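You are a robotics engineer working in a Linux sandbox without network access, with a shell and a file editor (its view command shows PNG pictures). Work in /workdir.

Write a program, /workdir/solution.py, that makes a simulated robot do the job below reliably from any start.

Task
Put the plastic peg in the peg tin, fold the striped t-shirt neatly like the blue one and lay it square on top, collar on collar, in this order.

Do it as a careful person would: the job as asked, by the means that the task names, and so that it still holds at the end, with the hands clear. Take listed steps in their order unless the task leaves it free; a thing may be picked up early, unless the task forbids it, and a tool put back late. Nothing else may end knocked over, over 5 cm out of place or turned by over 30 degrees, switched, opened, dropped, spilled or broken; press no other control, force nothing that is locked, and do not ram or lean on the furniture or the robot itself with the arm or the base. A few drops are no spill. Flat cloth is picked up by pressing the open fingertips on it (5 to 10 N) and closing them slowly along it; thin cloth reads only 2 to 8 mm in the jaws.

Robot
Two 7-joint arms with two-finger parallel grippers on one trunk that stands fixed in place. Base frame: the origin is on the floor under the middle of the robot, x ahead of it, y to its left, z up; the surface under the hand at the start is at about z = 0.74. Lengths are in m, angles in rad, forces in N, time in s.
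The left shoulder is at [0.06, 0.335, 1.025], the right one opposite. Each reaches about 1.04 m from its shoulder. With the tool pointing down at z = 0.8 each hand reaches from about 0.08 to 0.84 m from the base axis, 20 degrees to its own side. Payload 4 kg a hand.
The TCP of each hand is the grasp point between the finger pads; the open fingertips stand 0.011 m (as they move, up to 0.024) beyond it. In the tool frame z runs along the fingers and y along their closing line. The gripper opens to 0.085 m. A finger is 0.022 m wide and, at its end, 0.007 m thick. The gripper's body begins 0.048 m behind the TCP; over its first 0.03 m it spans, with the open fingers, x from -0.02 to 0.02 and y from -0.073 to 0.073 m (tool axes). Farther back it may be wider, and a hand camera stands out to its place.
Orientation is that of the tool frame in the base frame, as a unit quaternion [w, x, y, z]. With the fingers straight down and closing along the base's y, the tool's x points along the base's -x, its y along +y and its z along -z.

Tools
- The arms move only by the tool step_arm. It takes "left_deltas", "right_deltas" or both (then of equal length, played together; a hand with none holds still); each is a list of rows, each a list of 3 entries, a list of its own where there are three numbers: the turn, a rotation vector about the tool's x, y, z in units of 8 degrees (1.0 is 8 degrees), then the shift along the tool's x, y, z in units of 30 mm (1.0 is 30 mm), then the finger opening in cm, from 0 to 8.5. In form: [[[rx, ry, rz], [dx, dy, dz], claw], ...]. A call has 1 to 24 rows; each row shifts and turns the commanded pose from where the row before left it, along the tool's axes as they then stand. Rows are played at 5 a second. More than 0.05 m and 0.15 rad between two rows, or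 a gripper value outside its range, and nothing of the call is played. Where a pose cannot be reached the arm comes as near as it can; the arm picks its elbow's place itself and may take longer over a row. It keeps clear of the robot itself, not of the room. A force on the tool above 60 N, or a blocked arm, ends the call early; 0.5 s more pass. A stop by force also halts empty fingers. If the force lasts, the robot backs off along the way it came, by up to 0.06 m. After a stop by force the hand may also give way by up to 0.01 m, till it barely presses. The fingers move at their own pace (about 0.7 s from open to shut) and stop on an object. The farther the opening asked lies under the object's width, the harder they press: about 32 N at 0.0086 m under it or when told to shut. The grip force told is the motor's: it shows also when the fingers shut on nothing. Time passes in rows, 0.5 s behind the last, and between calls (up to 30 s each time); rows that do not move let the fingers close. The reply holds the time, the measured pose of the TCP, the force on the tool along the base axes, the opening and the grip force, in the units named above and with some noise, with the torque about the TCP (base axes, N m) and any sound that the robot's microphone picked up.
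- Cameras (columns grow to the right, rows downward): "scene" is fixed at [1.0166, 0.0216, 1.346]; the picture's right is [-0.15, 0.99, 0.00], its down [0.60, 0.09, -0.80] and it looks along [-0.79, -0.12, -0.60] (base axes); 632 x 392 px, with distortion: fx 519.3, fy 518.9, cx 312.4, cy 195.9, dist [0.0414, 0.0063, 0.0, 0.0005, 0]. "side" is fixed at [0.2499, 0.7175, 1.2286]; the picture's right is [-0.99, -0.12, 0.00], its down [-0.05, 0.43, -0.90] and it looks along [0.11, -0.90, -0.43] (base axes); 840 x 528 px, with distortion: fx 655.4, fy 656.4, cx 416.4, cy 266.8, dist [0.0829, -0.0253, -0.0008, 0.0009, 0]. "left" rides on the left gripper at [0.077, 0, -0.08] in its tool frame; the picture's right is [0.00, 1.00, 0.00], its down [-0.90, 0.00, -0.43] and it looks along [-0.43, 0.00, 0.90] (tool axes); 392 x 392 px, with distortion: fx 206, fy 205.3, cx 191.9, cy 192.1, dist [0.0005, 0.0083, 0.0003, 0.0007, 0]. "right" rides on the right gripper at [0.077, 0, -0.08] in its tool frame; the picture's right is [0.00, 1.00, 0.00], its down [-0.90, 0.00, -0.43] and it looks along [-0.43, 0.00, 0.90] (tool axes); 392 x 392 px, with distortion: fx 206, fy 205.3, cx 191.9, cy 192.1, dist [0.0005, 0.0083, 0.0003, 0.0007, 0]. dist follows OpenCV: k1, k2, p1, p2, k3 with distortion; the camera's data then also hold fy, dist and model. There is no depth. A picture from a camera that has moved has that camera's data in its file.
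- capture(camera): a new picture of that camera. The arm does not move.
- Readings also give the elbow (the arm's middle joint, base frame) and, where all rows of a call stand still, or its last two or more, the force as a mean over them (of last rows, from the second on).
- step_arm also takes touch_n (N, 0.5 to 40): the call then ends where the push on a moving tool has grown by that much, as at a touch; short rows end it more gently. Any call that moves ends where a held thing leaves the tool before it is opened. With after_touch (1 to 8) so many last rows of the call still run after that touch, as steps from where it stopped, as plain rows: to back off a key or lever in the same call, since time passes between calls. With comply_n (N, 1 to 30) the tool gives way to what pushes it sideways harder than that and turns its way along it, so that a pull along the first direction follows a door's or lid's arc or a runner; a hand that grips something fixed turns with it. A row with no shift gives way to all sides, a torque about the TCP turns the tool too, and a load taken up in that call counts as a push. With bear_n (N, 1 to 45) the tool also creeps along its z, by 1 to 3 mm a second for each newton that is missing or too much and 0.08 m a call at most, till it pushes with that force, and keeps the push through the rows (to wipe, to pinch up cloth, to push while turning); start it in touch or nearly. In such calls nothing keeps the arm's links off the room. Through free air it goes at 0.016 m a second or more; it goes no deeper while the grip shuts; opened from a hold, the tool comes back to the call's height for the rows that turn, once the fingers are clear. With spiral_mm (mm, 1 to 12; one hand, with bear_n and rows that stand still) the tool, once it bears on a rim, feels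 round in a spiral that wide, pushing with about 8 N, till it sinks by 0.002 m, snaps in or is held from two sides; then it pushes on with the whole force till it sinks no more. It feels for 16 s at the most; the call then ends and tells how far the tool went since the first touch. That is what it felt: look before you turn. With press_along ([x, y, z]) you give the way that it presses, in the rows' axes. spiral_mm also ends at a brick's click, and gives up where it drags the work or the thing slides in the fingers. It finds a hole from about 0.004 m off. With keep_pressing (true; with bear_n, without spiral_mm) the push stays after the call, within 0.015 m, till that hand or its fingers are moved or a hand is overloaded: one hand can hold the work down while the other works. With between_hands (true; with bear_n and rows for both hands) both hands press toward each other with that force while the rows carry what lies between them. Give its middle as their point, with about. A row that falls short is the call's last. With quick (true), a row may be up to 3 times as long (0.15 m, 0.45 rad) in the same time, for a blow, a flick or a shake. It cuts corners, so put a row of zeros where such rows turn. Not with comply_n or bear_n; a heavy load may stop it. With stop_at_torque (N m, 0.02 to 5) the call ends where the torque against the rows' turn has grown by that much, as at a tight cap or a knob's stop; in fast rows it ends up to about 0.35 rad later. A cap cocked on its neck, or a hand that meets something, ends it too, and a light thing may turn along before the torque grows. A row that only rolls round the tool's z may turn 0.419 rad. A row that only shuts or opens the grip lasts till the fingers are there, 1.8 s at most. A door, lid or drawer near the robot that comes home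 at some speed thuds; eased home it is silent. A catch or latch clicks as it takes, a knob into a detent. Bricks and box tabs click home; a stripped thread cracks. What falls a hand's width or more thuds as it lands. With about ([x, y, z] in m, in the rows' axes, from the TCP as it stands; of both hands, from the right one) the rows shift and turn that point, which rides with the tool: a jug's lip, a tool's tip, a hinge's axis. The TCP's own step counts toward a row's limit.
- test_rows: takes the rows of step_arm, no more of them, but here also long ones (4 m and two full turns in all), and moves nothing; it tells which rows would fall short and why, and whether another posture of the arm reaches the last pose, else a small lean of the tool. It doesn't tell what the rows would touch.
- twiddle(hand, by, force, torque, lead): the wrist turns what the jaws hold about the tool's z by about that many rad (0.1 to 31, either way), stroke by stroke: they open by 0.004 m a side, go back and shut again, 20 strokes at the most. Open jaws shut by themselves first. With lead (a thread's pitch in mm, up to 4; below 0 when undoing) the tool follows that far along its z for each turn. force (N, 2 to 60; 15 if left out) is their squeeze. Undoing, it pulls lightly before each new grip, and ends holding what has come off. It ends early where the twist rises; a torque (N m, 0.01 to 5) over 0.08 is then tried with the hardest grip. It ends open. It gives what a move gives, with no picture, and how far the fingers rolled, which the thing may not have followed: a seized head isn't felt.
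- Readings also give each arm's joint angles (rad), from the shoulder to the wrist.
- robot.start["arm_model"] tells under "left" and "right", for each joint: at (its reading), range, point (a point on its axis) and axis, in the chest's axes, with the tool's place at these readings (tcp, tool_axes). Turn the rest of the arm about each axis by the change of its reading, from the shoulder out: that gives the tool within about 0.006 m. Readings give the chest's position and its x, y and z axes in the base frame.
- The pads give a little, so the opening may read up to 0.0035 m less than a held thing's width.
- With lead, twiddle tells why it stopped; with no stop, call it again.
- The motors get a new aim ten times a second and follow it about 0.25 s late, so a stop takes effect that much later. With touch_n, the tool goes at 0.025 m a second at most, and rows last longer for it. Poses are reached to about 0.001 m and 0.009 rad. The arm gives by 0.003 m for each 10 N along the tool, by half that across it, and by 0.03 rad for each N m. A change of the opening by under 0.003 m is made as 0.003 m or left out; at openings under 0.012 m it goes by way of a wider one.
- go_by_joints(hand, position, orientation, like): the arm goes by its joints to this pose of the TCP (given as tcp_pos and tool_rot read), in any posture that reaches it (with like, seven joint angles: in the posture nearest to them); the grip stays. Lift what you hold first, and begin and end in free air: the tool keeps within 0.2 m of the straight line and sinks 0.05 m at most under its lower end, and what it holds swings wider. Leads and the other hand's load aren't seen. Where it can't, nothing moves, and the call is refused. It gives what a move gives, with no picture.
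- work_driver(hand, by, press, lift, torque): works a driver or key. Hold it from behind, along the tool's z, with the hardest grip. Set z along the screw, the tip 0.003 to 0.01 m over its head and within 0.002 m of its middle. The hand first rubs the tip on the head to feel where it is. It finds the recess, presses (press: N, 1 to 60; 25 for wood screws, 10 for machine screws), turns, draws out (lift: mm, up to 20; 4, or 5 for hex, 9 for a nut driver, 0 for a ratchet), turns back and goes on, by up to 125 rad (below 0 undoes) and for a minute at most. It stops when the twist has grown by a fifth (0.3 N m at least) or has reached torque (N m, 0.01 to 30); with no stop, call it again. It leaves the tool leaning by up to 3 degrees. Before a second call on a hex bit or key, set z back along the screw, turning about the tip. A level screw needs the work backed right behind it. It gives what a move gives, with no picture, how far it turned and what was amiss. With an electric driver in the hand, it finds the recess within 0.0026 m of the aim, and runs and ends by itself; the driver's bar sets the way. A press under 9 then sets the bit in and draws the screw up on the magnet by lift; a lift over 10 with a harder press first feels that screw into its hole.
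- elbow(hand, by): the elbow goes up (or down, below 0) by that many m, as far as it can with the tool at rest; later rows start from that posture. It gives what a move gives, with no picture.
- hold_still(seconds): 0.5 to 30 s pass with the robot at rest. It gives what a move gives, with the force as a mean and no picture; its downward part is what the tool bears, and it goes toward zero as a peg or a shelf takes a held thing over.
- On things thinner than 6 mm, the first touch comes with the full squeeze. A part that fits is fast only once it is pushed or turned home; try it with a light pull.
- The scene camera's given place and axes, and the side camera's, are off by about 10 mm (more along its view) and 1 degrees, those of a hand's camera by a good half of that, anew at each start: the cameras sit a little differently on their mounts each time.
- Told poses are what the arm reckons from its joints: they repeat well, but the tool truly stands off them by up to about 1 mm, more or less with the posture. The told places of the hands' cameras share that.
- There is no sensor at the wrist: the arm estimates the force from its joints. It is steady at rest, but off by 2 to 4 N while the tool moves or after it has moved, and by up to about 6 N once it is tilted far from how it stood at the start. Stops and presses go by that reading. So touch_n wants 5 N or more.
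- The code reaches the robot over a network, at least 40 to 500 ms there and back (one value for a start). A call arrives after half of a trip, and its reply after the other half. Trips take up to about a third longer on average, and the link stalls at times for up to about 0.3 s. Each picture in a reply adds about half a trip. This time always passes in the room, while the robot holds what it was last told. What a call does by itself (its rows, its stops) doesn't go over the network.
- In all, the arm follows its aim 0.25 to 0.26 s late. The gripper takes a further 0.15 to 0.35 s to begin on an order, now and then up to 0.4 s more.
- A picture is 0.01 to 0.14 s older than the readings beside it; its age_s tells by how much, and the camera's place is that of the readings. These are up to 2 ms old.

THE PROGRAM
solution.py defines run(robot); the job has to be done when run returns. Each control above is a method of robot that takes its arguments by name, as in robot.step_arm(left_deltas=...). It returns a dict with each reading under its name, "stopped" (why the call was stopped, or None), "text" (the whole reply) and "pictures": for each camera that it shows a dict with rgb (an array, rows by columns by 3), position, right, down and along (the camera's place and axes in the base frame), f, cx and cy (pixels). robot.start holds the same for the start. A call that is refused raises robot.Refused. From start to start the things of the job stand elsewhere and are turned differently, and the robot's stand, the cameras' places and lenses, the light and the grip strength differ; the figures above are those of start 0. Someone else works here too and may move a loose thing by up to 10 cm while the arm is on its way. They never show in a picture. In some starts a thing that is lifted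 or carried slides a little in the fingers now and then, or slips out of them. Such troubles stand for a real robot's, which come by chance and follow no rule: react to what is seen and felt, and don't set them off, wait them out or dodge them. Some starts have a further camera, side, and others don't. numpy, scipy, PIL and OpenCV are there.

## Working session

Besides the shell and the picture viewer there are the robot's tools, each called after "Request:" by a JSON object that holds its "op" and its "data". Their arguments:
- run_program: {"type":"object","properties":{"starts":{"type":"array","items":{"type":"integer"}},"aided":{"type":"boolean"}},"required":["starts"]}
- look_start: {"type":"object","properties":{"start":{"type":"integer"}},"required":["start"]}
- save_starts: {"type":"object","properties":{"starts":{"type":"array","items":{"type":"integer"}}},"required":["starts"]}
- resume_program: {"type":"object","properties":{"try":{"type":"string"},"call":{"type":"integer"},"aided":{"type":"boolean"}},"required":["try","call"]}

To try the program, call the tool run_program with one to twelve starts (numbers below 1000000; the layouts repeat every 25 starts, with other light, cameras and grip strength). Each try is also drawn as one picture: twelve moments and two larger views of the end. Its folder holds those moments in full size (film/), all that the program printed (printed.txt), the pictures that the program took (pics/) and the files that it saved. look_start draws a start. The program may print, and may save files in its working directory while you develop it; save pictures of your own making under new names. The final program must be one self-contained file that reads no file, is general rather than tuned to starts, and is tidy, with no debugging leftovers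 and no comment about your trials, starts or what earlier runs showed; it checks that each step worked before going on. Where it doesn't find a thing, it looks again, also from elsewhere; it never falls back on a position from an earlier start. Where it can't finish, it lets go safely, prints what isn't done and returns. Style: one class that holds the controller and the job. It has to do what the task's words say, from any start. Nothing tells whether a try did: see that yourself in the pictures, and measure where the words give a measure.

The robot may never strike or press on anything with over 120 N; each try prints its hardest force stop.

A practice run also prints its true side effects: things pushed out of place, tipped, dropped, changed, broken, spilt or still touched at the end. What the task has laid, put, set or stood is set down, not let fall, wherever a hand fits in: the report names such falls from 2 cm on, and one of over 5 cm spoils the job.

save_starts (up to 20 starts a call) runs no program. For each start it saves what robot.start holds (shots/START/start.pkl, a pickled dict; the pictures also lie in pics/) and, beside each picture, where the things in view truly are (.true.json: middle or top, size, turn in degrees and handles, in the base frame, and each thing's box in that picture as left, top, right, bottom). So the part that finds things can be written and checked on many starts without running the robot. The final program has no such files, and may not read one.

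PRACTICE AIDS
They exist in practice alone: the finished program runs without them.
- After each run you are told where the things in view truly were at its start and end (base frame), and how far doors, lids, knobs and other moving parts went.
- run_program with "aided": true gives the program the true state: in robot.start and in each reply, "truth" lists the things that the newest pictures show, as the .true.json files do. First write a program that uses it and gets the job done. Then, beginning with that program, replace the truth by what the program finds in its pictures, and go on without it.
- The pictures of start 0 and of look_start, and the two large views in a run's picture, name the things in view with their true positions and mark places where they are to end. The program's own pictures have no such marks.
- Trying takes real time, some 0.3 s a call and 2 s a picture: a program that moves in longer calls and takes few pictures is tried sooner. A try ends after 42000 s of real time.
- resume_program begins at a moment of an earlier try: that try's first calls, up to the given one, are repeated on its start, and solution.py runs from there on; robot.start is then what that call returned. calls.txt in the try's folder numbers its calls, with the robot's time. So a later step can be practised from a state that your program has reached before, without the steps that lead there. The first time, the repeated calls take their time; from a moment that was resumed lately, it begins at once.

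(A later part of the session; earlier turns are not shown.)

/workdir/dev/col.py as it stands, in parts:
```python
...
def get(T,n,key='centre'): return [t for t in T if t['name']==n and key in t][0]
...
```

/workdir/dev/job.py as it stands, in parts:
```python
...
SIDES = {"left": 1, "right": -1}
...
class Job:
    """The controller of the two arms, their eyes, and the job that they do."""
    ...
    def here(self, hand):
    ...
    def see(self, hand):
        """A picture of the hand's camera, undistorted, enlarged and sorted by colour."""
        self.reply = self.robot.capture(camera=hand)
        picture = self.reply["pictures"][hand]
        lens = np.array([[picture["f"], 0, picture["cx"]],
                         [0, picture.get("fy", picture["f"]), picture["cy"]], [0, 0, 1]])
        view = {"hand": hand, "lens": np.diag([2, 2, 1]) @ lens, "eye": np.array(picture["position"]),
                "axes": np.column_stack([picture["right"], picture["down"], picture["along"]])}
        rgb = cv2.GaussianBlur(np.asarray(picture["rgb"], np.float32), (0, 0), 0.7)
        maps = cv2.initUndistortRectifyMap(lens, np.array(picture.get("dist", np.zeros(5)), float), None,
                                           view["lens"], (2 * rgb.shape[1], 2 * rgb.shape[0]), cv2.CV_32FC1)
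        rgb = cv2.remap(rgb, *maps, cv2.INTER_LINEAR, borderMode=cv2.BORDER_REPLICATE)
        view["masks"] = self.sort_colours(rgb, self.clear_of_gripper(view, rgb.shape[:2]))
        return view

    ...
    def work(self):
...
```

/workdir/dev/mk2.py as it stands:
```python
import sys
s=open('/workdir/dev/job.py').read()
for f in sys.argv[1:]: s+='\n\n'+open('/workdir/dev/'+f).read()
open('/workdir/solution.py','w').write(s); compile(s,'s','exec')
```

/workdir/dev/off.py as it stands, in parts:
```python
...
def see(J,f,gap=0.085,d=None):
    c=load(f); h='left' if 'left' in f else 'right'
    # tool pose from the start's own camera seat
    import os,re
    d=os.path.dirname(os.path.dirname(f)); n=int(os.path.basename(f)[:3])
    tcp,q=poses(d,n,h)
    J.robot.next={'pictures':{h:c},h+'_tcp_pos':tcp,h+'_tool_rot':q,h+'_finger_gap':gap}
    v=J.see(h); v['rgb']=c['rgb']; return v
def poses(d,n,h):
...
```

Request:
{"op": "run_program", "data": {"starts": [106,103,113,102,116,119,120,111]}}

```text
start 106: the program crashed; ended at 5 s after 3 calls; force stops 0; side effects: none; picture: runs/014_start106/film.png
truly, at the start (base frame, m): plastic peg middle [0.452, 0.055, 0.748], turned 14.0 degrees; peg tin top [0.596, 0.07, 0.744], turned -91.0 degrees; striped t-shirt middle [0.62, -0.213, 0.742], its own corners (two of the hem, then the upper outer ends) [[0.381, -0.058, 0.742], [0.397, -0.39, 0.742], [0.747, -0.459, 0.743], [0.722, 0.044, 0.742]], the middle of its top edge [0.823, -0.203, 0.742], 100% lying open; peg tin middle [0.596, 0.07, 0.76], turned -91.0 degrees
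truly, at the end (base frame, m): plastic peg middle [0.452, 0.055, 0.748], turned 14.0 degrees; peg tin top [0.596, 0.07, 0.744], turned -91.0 degrees; striped t-shirt middle [0.62, -0.213, 0.742], its own corners (two of the hem, then the upper outer ends) [[0.381, -0.058, 0.742], [0.397, -0.39, 0.742], [0.747, -0.459, 0.743], [0.722, 0.044, 0.742]], the middle of its top edge [0.823, -0.203, 0.742], 100% lying open; peg tin middle [0.596, 0.07, 0.76], turned -91.0 degrees
Traceback (most recent call last):
  File "solution.py", line 695, in run
    Job(robot).work()
    ~~~~~~~~~~~~~~~^^
  File "solution.py", line 731, in work
    s.unwind_wrists(); s.calibrate(); tin=s.stow_peg(); print('peg',round(s.reply['clock']),end=' ')
                       ~~~~~~~~~~~^^
  File "solution.py", line 429, in calibrate
    pose = self.seek("right", self.find_spread, SHIRT_VIEWS, 0.48, "the spread shirt")["pose"]
           ~~~~~~~~~^^^^^^^^^^^^^^^^^^^^^^^^^^^^^^^^^^^^^^^^^^^^^^^^^^^^^^^^^^^^^^^^^^
  File "solution.py", line 710, in seek
    if not s.air: return _Job.seek(s,hand,finder,targets,distance,what)
                         ~~~~~~~~~^^^^^^^^^^^^^^^^^^^^^^^^^^^^^^^^^^^^^
  File "solution.py", line 419, in seek
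    thing = finder(self.look(hand, target, distance), target, 0.26)
                   ~~~~~~~~~^^^^^^^^^^^^^^^^^^^^^^^^
  File "solution.py", line 242, in look
    return self.see(hand)
           ~~~~~~~~^^^^^^
  File "solution.py", line 258, in see
    view["masks"] = self.sort_colours(rgb, self.clear_of_gripper(view, rgb.shape[:2]))
                                           ~~~~~~~~~~~~~~~~~~~~~^^^^^^^^^^^^^^^^^^^^^
  File "solution.py", line 262, in clear_of_gripper
    tip, axes = self.pose(view["hand"])
                ~~~~~~~~~^^^^^^^^^^^^^^
  File "solution.py", line 129, in pose
    axes = Rotation.from_quat(np.roll(self.reply[hand + "_tool_rot"], -1)).as_matrix()
                                      ~~~~~~~~~~^^^^^^^^^^^^^^^^^^^^
KeyError: 'right_tool_rot'

start 103: the program crashed; ended at 5 s after 3 calls; force stops 0; side effects: none; picture: runs/014_start103/film.png
truly, at the start (base frame, m): plastic peg middle [0.36, 0.327, 0.748], turned -156.0 degrees; peg tin top [0.517, 0.3, 0.744], turned -85.0 degrees; striped t-shirt middle [0.493, -0.065, 0.742], its own corners (two of the hem, then the upper outer ends) [[0.253, 0.089, 0.742], [0.27, -0.243, 0.742], [0.621, -0.311, 0.743], [0.595, 0.193, 0.743]], the middle of its top edge [0.696, -0.054, 0.742], 100% lying open; peg tin middle [0.517, 0.3, 0.76], turned -85.0 degrees; washing basket middle [0.82, 0.36, 0.81], turned -90.0 degrees
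truly, at the end (base frame, m): plastic peg middle [0.36, 0.327, 0.748], turned -156.0 degrees; peg tin top [0.517, 0.3, 0.744], turned -85.0 degrees; striped t-shirt middle [0.493, -0.065, 0.742], its own corners (two of the hem, then the upper outer ends) [[0.253, 0.089, 0.742], [0.27, -0.243, 0.742], [0.621, -0.311, 0.743], [0.595, 0.193, 0.743]], the middle of its top edge [0.696, -0.054, 0.742], 100% lying open; peg tin middle [0.517, 0.3, 0.76], turned -85.0 degrees; washing basket middle [0.82, 0.36, 0.81], turned -90.0 degrees
Traceback (most recent call last):
  File "solution.py", line 695, in run
    Job(robot).work()
    ~~~~~~~~~~~~~~~^^
  File "solution.py", line 731, in work
    s.unwind_wrists(); s.calibrate(); tin=s.stow_peg(); print('peg',round(s.reply['clock']),end=' ')
                       ~~~~~~~~~~~^^
  File "solution.py", line 429, in calibrate
    pose = self.seek("right", self.find_spread, SHIRT_VIEWS, 0.48, "the spread shirt")["pose"]
           ~~~~~~~~~^^^^^^^^^^^^^^^^^^^^^^^^^^^^^^^^^^^^^^^^^^^^^^^^^^^^^^^^^^^^^^^^^^
  File "solution.py", line 710, in seek
    if not s.air: return _Job.seek(s,hand,finder,targets,distance,what)
                         ~~~~~~~~~^^^^^^^^^^^^^^^^^^^^^^^^^^^^^^^^^^^^^
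  File "solution.py", line 419, in seek
    thing = finder(self.look(hand, target, distance), target, 0.26)
                   ~~~~~~~~~^^^^^^^^^^^^^^^^^^^^^^^^
  File "solution.py", line 242, in look
    return self.see(hand)
           ~~~~~~~~^^^^^^
  File "solution.py", line 258, in see
    view["masks"] = self.sort_colours(rgb, self.clear_of_gripper(view, rgb.shape[:2]))
                                           ~~~~~~~~~~~~~~~~~~~~~^^^^^^^^^^^^^^^^^^^^^
  File "solution.py", line 262, in clear_of_gripper
    tip, axes = self.pose(view["hand"])
                ~~~~~~~~~^^^^^^^^^^^^^^
  File "solution.py", line 129, in pose
    axes = Rotation.from_quat(np.roll(self.reply[hand + "_tool_rot"], -1)).as_matrix()
                                      ~~~~~~~~~~^^^^^^^^^^^^^^^^^^^^
KeyError: 'right_tool_rot'

start 113: the program crashed; ended at 6 s after 3 calls; force stops 0; side effects: none; picture: runs/014_start113/film.png
truly, at the start (base frame, m): plastic peg middle [0.466, 0.13, 0.748], turned -103.0 degrees; peg tin top [0.579, 0.231, 0.744], turned -94.0 degrees; striped t-shirt middle [0.643, -0.115, 0.742], its own corners (two of the hem, then the upper outer ends) [[0.403, 0.039, 0.742], [0.42, -0.293, 0.742], [0.771, -0.361, 0.743], [0.745, 0.143, 0.743]], the middle of its top edge [0.846, -0.104, 0.742], 100% lying open; peg tin middle [0.579, 0.231, 0.76], turned -94.0 degrees
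truly, at the end (base frame, m): plastic peg middle [0.466, 0.13, 0.748], turned -103.0 degrees; peg tin top [0.579, 0.231, 0.744], turned -94.0 degrees; striped t-shirt middle [0.643, -0.115, 0.742], its own corners (two of the hem, then the upper outer ends) [[0.403, 0.039, 0.742], [0.42, -0.293, 0.742], [0.771, -0.361, 0.743], [0.745, 0.143, 0.743]], the middle of its top edge [0.846, -0.104, 0.742], 100% lying open; peg tin middle [0.579, 0.231, 0.76], turned -94.0 degrees
Traceback (most recent call last):
  File "solution.py", line 695, in run
    Job(robot).work()
    ~~~~~~~~~~~~~~~^^
  File "solution.py", line 731, in work
    s.unwind_wrists(); s.calibrate(); tin=s.stow_peg(); print('peg',round(s.reply['clock']),end=' ')
                       ~~~~~~~~~~~^^
  File "solution.py", line 429, in calibrate
    pose = self.seek("right", self.find_spread, SHIRT_VIEWS, 0.48, "the spread shirt")["pose"]
           ~~~~~~~~~^^^^^^^^^^^^^^^^^^^^^^^^^^^^^^^^^^^^^^^^^^^^^^^^^^^^^^^^^^^^^^^^^^
  File "solution.py", line 710, in seek
    if not s.air: return _Job.seek(s,hand,finder,targets,distance,what)
                         ~~~~~~~~~^^^^^^^^^^^^^^^^^^^^^^^^^^^^^^^^^^^^^
  File "solution.py", line 419, in seek
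    thing = finder(self.look(hand, target, distance), target, 0.26)
                   ~~~~~~~~~^^^^^^^^^^^^^^^^^^^^^^^^
  File "solution.py", line 242, in look
    return self.see(hand)
           ~~~~~~~~^^^^^^
  File "solution.py", line 258, in see
    view["masks"] = self.sort_colours(rgb, self.clear_of_gripper(view, rgb.shape[:2]))
                                           ~~~~~~~~~~~~~~~~~~~~~^^^^^^^^^^^^^^^^^^^^^
  File "solution.py", line 262, in clear_of_gripper
    tip, axes = self.pose(view["hand"])
                ~~~~~~~~~^^^^^^^^^^^^^^
  File "solution.py", line 129, in pose
    axes = Rotation.from_quat(np.roll(self.reply[hand + "_tool_rot"], -1)).as_matrix()
                                      ~~~~~~~~~~^^^^^^^^^^^^^^^^^^^^
KeyError: 'right_tool_rot'

start 102: the program crashed; ended at 5 s after 3 calls; force stops 0; side effects: none; picture: runs/014_start102/film.png
truly, at the start (base frame, m): plastic peg middle [0.407, 0.334, 0.748], turned 123.0 degrees; peg tin top [0.407, 0.188, 0.744], turned -78.0 degrees; striped t-shirt middle [0.457, -0.129, 0.742], its own corners (two of the hem, then the upper outer ends) [[0.217, 0.025, 0.742], [0.235, -0.307, 0.742], [0.585, -0.375, 0.743], [0.559, 0.129, 0.743]], the middle of its top edge [0.66, -0.118, 0.742], 100% lying open; peg tin middle [0.407, 0.188, 0.76], turned -78.0 degrees
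truly, at the end (base frame, m): plastic peg middle [0.407, 0.334, 0.748], turned 123.0 degrees; peg tin top [0.407, 0.188, 0.744], turned -78.0 degrees; striped t-shirt middle [0.457, -0.129, 0.742], its own corners (two of the hem, then the upper outer ends) [[0.217, 0.025, 0.742], [0.235, -0.307, 0.742], [0.585, -0.375, 0.743], [0.559, 0.129, 0.743]], the middle of its top edge [0.66, -0.118, 0.742], 100% lying open; peg tin middle [0.407, 0.188, 0.76], turned -78.0 degrees; washing basket middle [0.82, 0.31, 0.81], turned -90.0 degrees
Traceback (most recent call last):
  File "solution.py", line 695, in run
    Job(robot).work()
    ~~~~~~~~~~~~~~~^^
  File "solution.py", line 731, in work
    s.unwind_wrists(); s.calibrate(); tin=s.stow_peg(); print('peg',round(s.reply['clock']),end=' ')
                       ~~~~~~~~~~~^^
  File "solution.py", line 429, in calibrate
    pose = self.seek("right", self.find_spread, SHIRT_VIEWS, 0.48, "the spread shirt")["pose"]
           ~~~~~~~~~^^^^^^^^^^^^^^^^^^^^^^^^^^^^^^^^^^^^^^^^^^^^^^^^^^^^^^^^^^^^^^^^^^
  File "solution.py", line 710, in seek
    if not s.air: return _Job.seek(s,hand,finder,targets,distance,what)
                         ~~~~~~~~~^^^^^^^^^^^^^^^^^^^^^^^^^^^^^^^^^^^^^
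  File "solution.py", line 419, in seek
    thing = finder(self.look(hand, target, distance), target, 0.26)
                   ~~~~~~~~~^^^^^^^^^^^^^^^^^^^^^^^^
  File "solution.py", line 242, in look
    return self.see(hand)
           ~~~~~~~~^^^^^^
  File "solution.py", line 258, in see
    view["masks"] = self.sort_colours(rgb, self.clear_of_gripper(view, rgb.shape[:2]))
                                           ~~~~~~~~~~~~~~~~~~~~~^^^^^^^^^^^^^^^^^^^^^
  File "solution.py", line 262, in clear_of_gripper
    tip, axes = self.pose(view["hand"])
                ~~~~~~~~~^^^^^^^^^^^^^^
  File "solution.py", line 129, in pose
    axes = Rotation.from_quat(np.roll(self.reply[hand + "_tool_rot"], -1)).as_matrix()
                                      ~~~~~~~~~~^^^^^^^^^^^^^^^^^^^^
KeyError: 'right_tool_rot'

start 116: the program crashed; ended at 6 s after 3 calls; force stops 0; side effects: none; picture: runs/014_start116/film.png
truly, at the start (base frame, m): plastic peg middle [0.442, -0.018, 0.748], turned 30.0 degrees; peg tin top [0.664, 0.144, 0.744], turned -88.0 degrees; striped t-shirt middle [0.643, -0.215, 0.742], its own corners (two of the hem, then the upper outer ends) [[0.403, -0.061, 0.742], [0.42, -0.393, 0.742], [0.771, -0.461, 0.743], [0.745, 0.043, 0.743]], the middle of its top edge [0.846, -0.204, 0.742], 100% lying open; peg tin middle [0.664, 0.144, 0.76], turned -88.0 degrees; folded blue t-shirt middle [0.619, -0.599, 0.771], turned -95.0 degrees; folded red t-shirt middle [0.617, -0.601, 0.75], turned -97.0 degrees
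truly, at the end (base frame, m): plastic peg middle [0.442, -0.018, 0.748], turned 30.0 degrees; peg tin top [0.664, 0.144, 0.744], turned -88.0 degrees; striped t-shirt middle [0.643, -0.215, 0.742], its own corners (two of the hem, then the upper outer ends) [[0.403, -0.061, 0.742], [0.42, -0.393, 0.742], [0.771, -0.461, 0.743], [0.745, 0.043, 0.743]], the middle of its top edge [0.846, -0.204, 0.742], 100% lying open; peg tin middle [0.664, 0.144, 0.76], turned -88.0 degrees
Traceback (most recent call last):
  File "solution.py", line 695, in run
    Job(robot).work()
    ~~~~~~~~~~~~~~~^^
  File "solution.py", line 731, in work
    s.unwind_wrists(); s.calibrate(); tin=s.stow_peg(); print('peg',round(s.reply['clock']),end=' ')
                       ~~~~~~~~~~~^^
  File "solution.py", line 429, in calibrate
    pose = self.seek("right", self.find_spread, SHIRT_VIEWS, 0.48, "the spread shirt")["pose"]
           ~~~~~~~~~^^^^^^^^^^^^^^^^^^^^^^^^^^^^^^^^^^^^^^^^^^^^^^^^^^^^^^^^^^^^^^^^^^
  File "solution.py", line 710, in seek
    if not s.air: return _Job.seek(s,hand,finder,targets,distance,what)
                         ~~~~~~~~~^^^^^^^^^^^^^^^^^^^^^^^^^^^^^^^^^^^^^
  File "solution.py", line 419, in seek
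    thing = finder(self.look(hand, target, distance), target, 0.26)
                   ~~~~~~~~~^^^^^^^^^^^^^^^^^^^^^^^^
  File "solution.py", line 242, in look
    return self.see(hand)
           ~~~~~~~~^^^^^^
  File "solution.py", line 258, in see
    view["masks"] = self.sort_colours(rgb, self.clear_of_gripper(view, rgb.shape[:2]))
                                           ~~~~~~~~~~~~~~~~~~~~~^^^^^^^^^^^^^^^^^^^^^
  File "solution.py", line 262, in clear_of_gripper
    tip, axes = self.pose(view["hand"])
                ~~~~~~~~~^^^^^^^^^^^^^^
  File "solution.py", line 129, in pose
    axes = Rotation.from_quat(np.roll(self.reply[hand + "_tool_rot"], -1)).as_matrix()
                                      ~~~~~~~~~~^^^^^^^^^^^^^^^^^^^^
KeyError: 'right_tool_rot'

start 119: the program crashed; ended at 6 s after 3 calls; force stops 0; side effects: none; picture: runs/014_start119/film.png
truly, at the start (base frame, m): plastic peg middle [0.373, 0.142, 0.748], turned 109.0 degrees; peg tin top [0.551, 0.152, 0.744], turned -81.0 degrees; striped t-shirt middle [0.593, -0.165, 0.742], its own corners (two of the hem, then the upper outer ends) [[0.353, -0.011, 0.742], [0.37, -0.343, 0.742], [0.721, -0.411, 0.743], [0.695, 0.093, 0.743]], the middle of its top edge [0.796, -0.154, 0.742], 100% lying open; peg tin middle [0.551, 0.152, 0.76], turned -81.0 degrees; folded blue t-shirt middle [0.579, -0.574, 0.771], turned -65.0 degrees; folded red t-shirt middle [0.576, -0.574, 0.75], turned -68.0 degrees
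truly, at the end (base frame, m): plastic peg middle [0.373, 0.142, 0.748], turned 109.0 degrees; peg tin top [0.551, 0.152, 0.744], turned -81.0 degrees; striped t-shirt middle [0.593, -0.165, 0.742], its own corners (two of the hem, then the upper outer ends) [[0.353, -0.011, 0.742], [0.37, -0.343, 0.742], [0.721, -0.411, 0.743], [0.695, 0.093, 0.743]], the middle of its top edge [0.796, -0.154, 0.742], 100% lying open; peg tin middle [0.551, 0.152, 0.76], turned -81.0 degrees
Traceback (most recent call last):
  File "solution.py", line 695, in run
    Job(robot).work()
    ~~~~~~~~~~~~~~~^^
  File "solution.py", line 731, in work
    s.unwind_wrists(); s.calibrate(); tin=s.stow_peg(); print('peg',round(s.reply['clock']),end=' ')
                       ~~~~~~~~~~~^^
  File "solution.py", line 429, in calibrate
    pose = self.seek("right", self.find_spread, SHIRT_VIEWS, 0.48, "the spread shirt")["pose"]
           ~~~~~~~~~^^^^^^^^^^^^^^^^^^^^^^^^^^^^^^^^^^^^^^^^^^^^^^^^^^^^^^^^^^^^^^^^^^
  File "solution.py", line 710, in seek
    if not s.air: return _Job.seek(s,hand,finder,targets,distance,what)
                         ~~~~~~~~~^^^^^^^^^^^^^^^^^^^^^^^^^^^^^^^^^^^^^
  File "solution.py", line 419, in seek
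    thing = finder(self.look(hand, target, distance), target, 0.26)
                   ~~~~~~~~~^^^^^^^^^^^^^^^^^^^^^^^^
  File "solution.py", line 242, in look
    return self.see(hand)
           ~~~~~~~~^^^^^^
  File "solution.py", line 258, in see
    view["masks"] = self.sort_colours(rgb, self.clear_of_gripper(view, rgb.shape[:2]))
                                           ~~~~~~~~~~~~~~~~~~~~~^^^^^^^^^^^^^^^^^^^^^
  File "solution.py", line 262, in clear_of_gripper
    tip, axes = self.pose(view["hand"])
                ~~~~~~~~~^^^^^^^^^^^^^^
  File "solution.py", line 129, in pose
    axes = Rotation.from_quat(np.roll(self.reply[hand + "_tool_rot"], -1)).as_matrix()
                                      ~~~~~~~~~~^^^^^^^^^^^^^^^^^^^^
KeyError: 'right_tool_rot'

start 120: the program crashed; ended at 5 s after 3 calls; force stops 0; side effects: none; picture: runs/014_start120/film.png
truly, at the start (base frame, m): plastic peg middle [0.386, 0.074, 0.748], turned 13.0 degrees; peg tin top [0.602, 0.136, 0.744], turned -65.0 degrees; striped t-shirt middle [0.543, -0.215, 0.742], its own corners (two of the hem, then the upper outer ends) [[0.303, -0.061, 0.742], [0.321, -0.393, 0.742], [0.671, -0.461, 0.743], [0.645, 0.043, 0.743]], the middle of its top edge [0.746, -0.204, 0.742], 100% lying open; peg tin middle [0.602, 0.136, 0.76], turned -65.0 degrees; washing basket middle [0.87, 0.21, 0.81], turned -90.0 degrees; folded blue t-shirt middle [0.438, -0.651, 0.771], turned -79.0 degrees; folded red t-shirt middle [0.437, -0.642, 0.75], turned -81.0 degrees
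truly, at the end (base frame, m): plastic peg middle [0.386, 0.074, 0.748], turned 13.0 degrees; peg tin top [0.602, 0.136, 0.744], turned -65.0 degrees; striped t-shirt middle [0.543, -0.215, 0.742], its own corners (two of the hem, then the upper outer ends) [[0.303, -0.061, 0.742], [0.321, -0.393, 0.742], [0.671, -0.461, 0.743], [0.645, 0.043, 0.743]], the middle of its top edge [0.746, -0.204, 0.742], 100% lying open; peg tin middle [0.602, 0.136, 0.76], turned -65.0 degrees; washing basket middle [0.87, 0.21, 0.81], turned -90.0 degrees
Traceback (most recent call last):
  File "solution.py", line 695, in run
    Job(robot).work()
    ~~~~~~~~~~~~~~~^^
  File "solution.py", line 731, in work
    s.unwind_wrists(); s.calibrate(); tin=s.stow_peg(); print('peg',round(s.reply['clock']),end=' ')
                       ~~~~~~~~~~~^^
  File "solution.py", line 429, in calibrate
    pose = self.seek("right", self.find_spread, SHIRT_VIEWS, 0.48, "the spread shirt")["pose"]
           ~~~~~~~~~^^^^^^^^^^^^^^^^^^^^^^^^^^^^^^^^^^^^^^^^^^^^^^^^^^^^^^^^^^^^^^^^^^
  File "solution.py", line 710, in seek
    if not s.air: return _Job.seek(s,hand,finder,targets,distance,what)
                         ~~~~~~~~~^^^^^^^^^^^^^^^^^^^^^^^^^^^^^^^^^^^^^
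  File "solution.py", line 419, in seek
    thing = finder(self.look(hand, target, distance), target, 0.26)
                   ~~~~~~~~~^^^^^^^^^^^^^^^^^^^^^^^^
  File "solution.py", line 242, in look
    return self.see(hand)
           ~~~~~~~~^^^^^^
  File "solution.py", line 258, in see
    view["masks"] = self.sort_colours(rgb, self.clear_of_gripper(view, rgb.shape[:2]))
                                           ~~~~~~~~~~~~~~~~~~~~~^^^^^^^^^^^^^^^^^^^^^
  File "solution.py", line 262, in clear_of_gripper
    tip, axes = self.pose(view["hand"])
                ~~~~~~~~~^^^^^^^^^^^^^^
  File "solution.py", line 129, in pose
    axes = Rotation.from_quat(np.roll(self.reply[hand + "_tool_rot"], -1)).as_matrix()
                                      ~~~~~~~~~~^^^^^^^^^^^^^^^^^^^^
KeyError: 'right_tool_rot'

start 111: the program crashed; ended at 5 s after 3 calls; force stops 0; side effects: none; picture: runs/014_start111/film.png
truly, at the start (base frame, m): plastic peg middle [0.329, 0.226, 0.748], turned -62.0 degrees; peg tin top [0.5, 0.19, 0.744], turned -90.0 degrees; striped t-shirt middle [0.531, -0.131, 0.742], its own corners (two of the hem, then the upper outer ends) [[0.291, 0.023, 0.742], [0.309, -0.309, 0.742], [0.659, -0.376, 0.743], [0.632, 0.127, 0.743]], the middle of its top edge [0.734, -0.12, 0.742], 100% lying open; peg tin middle [0.5, 0.19, 0.76], turned -90.0 degrees
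truly, at the end (base frame, m): plastic peg middle [0.329, 0.226, 0.748], turned -62.0 degrees; peg tin top [0.5, 0.19, 0.744], turned -90.0 degrees; striped t-shirt middle [0.531, -0.131, 0.742], its own corners (two of the hem, then the upper outer ends) [[0.291, 0.023, 0.742], [0.309, -0.309, 0.742], [0.659, -0.376, 0.743], [0.632, 0.127, 0.743]], the middle of its top edge [0.734, -0.12, 0.742], 100% lying open; peg tin middle [0.5, 0.19, 0.76], turned -90.0 degrees; washing basket middle [0.87, 0.31, 0.81], turned -90.0 degrees
Traceback (most recent call last):
  File "solution.py", line 695, in run
    Job(robot).work()
    ~~~~~~~~~~~~~~~^^
  File "solution.py", line 731, in work
    s.unwind_wrists(); s.calibrate(); tin=s.stow_peg(); print('peg',round(s.reply['clock']),end=' ')
                       ~~~~~~~~~~~^^
  File "solution.py", line 429, in calibrate
    pose = self.seek("right", self.find_spread, SHIRT_VIEWS, 0.48, "the spread shirt")["pose"]
           ~~~~~~~~~^^^^^^^^^^^^^^^^^^^^^^^^^^^^^^^^^^^^^^^^^^^^^^^^^^^^^^^^^^^^^^^^^^
  File "solution.py", line 710, in seek
    if not s.air: return _Job.seek(s,hand,finder,targets,distance,what)
                         ~~~~~~~~~^^^^^^^^^^^^^^^^^^^^^^^^^^^^^^^^^^^^^
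  File "solution.py", line 419, in seek
    thing = finder(self.look(hand, target, distance), target, 0.26)
                   ~~~~~~~~~^^^^^^^^^^^^^^^^^^^^^^^^
  File "solution.py", line 242, in look
    return self.see(hand)
           ~~~~~~~~^^^^^^
  File "solution.py", line 258, in see
    view["masks"] = self.sort_colours(rgb, self.clear_of_gripper(view, rgb.shape[:2]))
                                           ~~~~~~~~~~~~~~~~~~~~~^^^^^^^^^^^^^^^^^^^^^
  File "solution.py", line 262, in clear_of_gripper
    tip, axes = self.pose(view["hand"])
                ~~~~~~~~~^^^^^^^^^^^^^^
  File "solution.py", line 129, in pose
    axes = Rotation.from_quat(np.roll(self.reply[hand + "_tool_rot"], -1)).as_matrix()
                                      ~~~~~~~~~~^^^^^^^^^^^^^^^^^^^^
KeyError: 'right_tool_rot'
```

```bash
cd /workdir/dev; cat ../runs/014_start106/calls.txt; ls ../runs/014_start106/pics; python3 - <<'E'
s=open('job.py').read()
s=s.replace('''        self.reply = self.robot.capture(camera=hand)
        picture = self.reply["pictures"][hand]
''','''        picture = self.robot.capture(camera=hand)["pictures"][hand]
''')
open('job.py','w').write(s)
s=open('off.py').read()
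s=s.replace("J.robot.next={'pictures':{h:c},h+'_tcp_pos':tcp,h+'_tool_rot':q,h+'_finger_gap':gap}","J.robot.next={'pictures':{h:c}}; J.reply={h+'_tcp_pos':tcp,h+'_tool_rot':q,h+'_finger_gap':gap}")
open('off.py','w').write(s)
E
cat > log.py <<'E'
# dev logger
import json,sys,traceback
class Tap:
    def __init__(s,r): s.r=r; s.start=r.start; s.Refused=r.Refused; s.n=0; s.last=r.start; s.poses={}; s.job=None; s.extra=True
    def note(s,*a):
        with open('log.txt','a') as f: print(*a,file=f)
    def step_arm(s,**k):
        s.n+=1; L=s.last=s.r.step_arm(**k); J=s.job; J.reply=L
        who='/'.join(f.name for f in traceback.extract_stack()[-6:-2] if f.name not in('move','run','work','<module>'))
        s.note(s.n,f"[{L['clock']:.1f}]",who,*[f"{h[0]}:{J.here(h)[:3].round(3).tolist()} {J.here(h)[3:6].round().astype(int).tolist()} F{L[h+'_wrist_force']} gap{L[h+'_finger_gap']*1000:.1f} g{L[h+'_grasp_force']}" for h in SIDES if h+'_deltas' in k],L['stopped'] or '')
        with open('text.txt','a') as f: print('##',s.n,who,'\n'+L['text'],file=f)
        if s.extra and 'bear_n' not in k and any(k[h+'_deltas'][-1][2]==0 for h in SIDES if h+'_deltas' in k) and not getattr(J,'air',0):
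            for c in('scene','side'):
                if c in s.start['pictures']: s.capture(camera=c)
        return L
    def capture(s,camera):
        s.n+=1; r=s.r.capture(camera=camera)
        s.poses[s.n]={k:v for k,v in s.last.items() if k.endswith(('_tcp_pos','_tool_rot','_finger_gap'))}
        s.poses[s.n]['mount']={h:m.tolist() for h,m in s.job.mount.items()}; s.poses[s.n]['truth']=r.get('truth')
        json.dump(s.poses,open('poses.json','w')); return r
_find=Job.find
def _logged(s,view,colour,*a,**k):
    r=_find(s,view,colour,*a,**k); s.robot.note('   ',s.robot.n,colour,r and {k:np.round(v,3).tolist() for k,v in r.items()}); return r
Job.find=_logged
def run(robot):
    t=Tap(robot); J=t.job=Job(t)
    try: J.work()
    except Exception as e: print('FAILED',repr(e),[f'{f.name}:{f.lineno}' for f in traceback.extract_tb(e.__traceback__)])
E
python3 mk2.py dry.py log.py
```

```text
1 2.7 s step_arm
2 4.7 s step_arm
3 4.8 s capture
000_left.json
000_left.png
000_right.json
000_right.png
000_scene.json
000_scene.png
000_side.json
000_side.png
003_right.json
003_right.png
```

Request:
{"op": "run_program", "data": {"starts": [106]}}

```text
start 106: the program ran to its end; ended at 150 s after 66 calls; force stops 0; side effects: none; picture: runs/015_start106/film.png
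truly, at the start (base frame, m): plastic peg middle [0.452, 0.055, 0.748], turned 14.0 degrees; peg tin top [0.596, 0.07, 0.744], turned -91.0 degrees; striped t-shirt middle [0.62, -0.213, 0.742], its own corners (two of the hem, then the upper outer ends) [[0.381, -0.058, 0.742], [0.397, -0.39, 0.742], [0.747, -0.459, 0.743], [0.722, 0.044, 0.742]], the middle of its top edge [0.823, -0.203, 0.742], 100% lying open; peg tin middle [0.596, 0.07, 0.76], turned -91.0 degrees
truly, at the end (base frame, m): plastic peg middle [0.595, 0.072, 0.752], turned -1.0 degrees; peg tin top [0.596, 0.07, 0.744], turned -91.0 degrees; striped t-shirt middle [0.62, -0.213, 0.742], its own corners (two of the hem, then the upper outer ends) [[0.381, -0.058, 0.742], [0.397, -0.39, 0.742], [0.747, -0.459, 0.743], [0.722, 0.044, 0.742]], the middle of its top edge [0.823, -0.203, 0.742], 100% lying open; folded blue t-shirt middle [0.655, -0.625, 0.771], turned -104.0 degrees; folded red t-shirt middle [0.653, -0.624, 0.75], turned -106.0 degrees; peg tin middle [0.596, 0.07, 0.76], turned -91.0 degrees
peg 45 tuck1 a move was stopped: stopped in row 5 (left hand): the arm was blocked (arm near the other arm); the commanded pose is now the measured one {'left': ([0.77, 0.01, 0.86, 182.64, 33.94, 1.36, 2.6], [0.77, -0.03, 0.81, 182.64, 33.94, 1.36, 2.6]), 'right': ([0.4, -0.0, 0.86, 182.31, 13.09, 0.49, 2.6], [0.41, -0.04, 0.81, 182.31, 13.09, 0.49, 2.6])} clock: 72.9
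left_tcp_pos: [0.7566, -0.0322, 0.8263]
left_tool_rot: [-0.005, 0.956, 0.022, 0.292]
left_wrist_force: [0.6, 1.1, -0.6]
left_ft_torque: [-0.06, -0.11, -0.03]
left_finger_gap: 0.026
left_gr
tuck1 a move was stopped: stopped in row 1 (left hand): the arm was blocked (arm near the other arm); the commanded pose is now the measured one {'left': ([0.5, 0.32, 1.04, 180.0, 20.0, 0.0, 8.5], [0.77, -0.03, 0.81, 182.64, 33.94, 1.36, 8.5]), 'right': ([0.55, -0.11, 1.12, 180.0, 14.0, 0.0, 8.5], [0.41, -0.04, 0.81, 182.31, 13.09, 0.49, 8.5])} clock: 73.6
left_tcp_pos: [0.7566, -0.0322, 0.826]
left_tool_rot: [-0.005, 0.956, 0.022, 0.292]
left_wrist_force: [0.6, 1.1, -0.6]
left_ft_torque: [-0.07, -0.1, -0.07]
left_finger_gap: 0.026
left_gras
tuck-1 a move was stopped: stopped in row 1 (left hand): the arm was blocked (arm near the other arm); the commanded pose is now the measured one {'left': ([0.78, -0.19, 0.8, 162.6, 34.45, -10.79, 3.5], [0.77, -0.03, 0.81, 182.64, 33.94, 1.36, 3.5]), 'right': ([0.41, -0.21, 0.8, 182.6, 13.71, 0.62, 3.5], [0.41, -0.04, 0.81, 182.31, 13.09, 0.49, 3.5])} clock: 74.3
left_tcp_pos: [0.7566, -0.0322, 0.826]
left_tool_rot: [-0.005, 0.956, 0.022, 0.292]
left_wrist_force: [0.6, 1.1, -0.6]
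left_ft_torque: [-0.05, -0.13, -0.07]
left_finger_gap: 0.0344
left_gr
slide [ 0.29 17.    1.12] [ 0.58 -0.35  5.89] t 150
```

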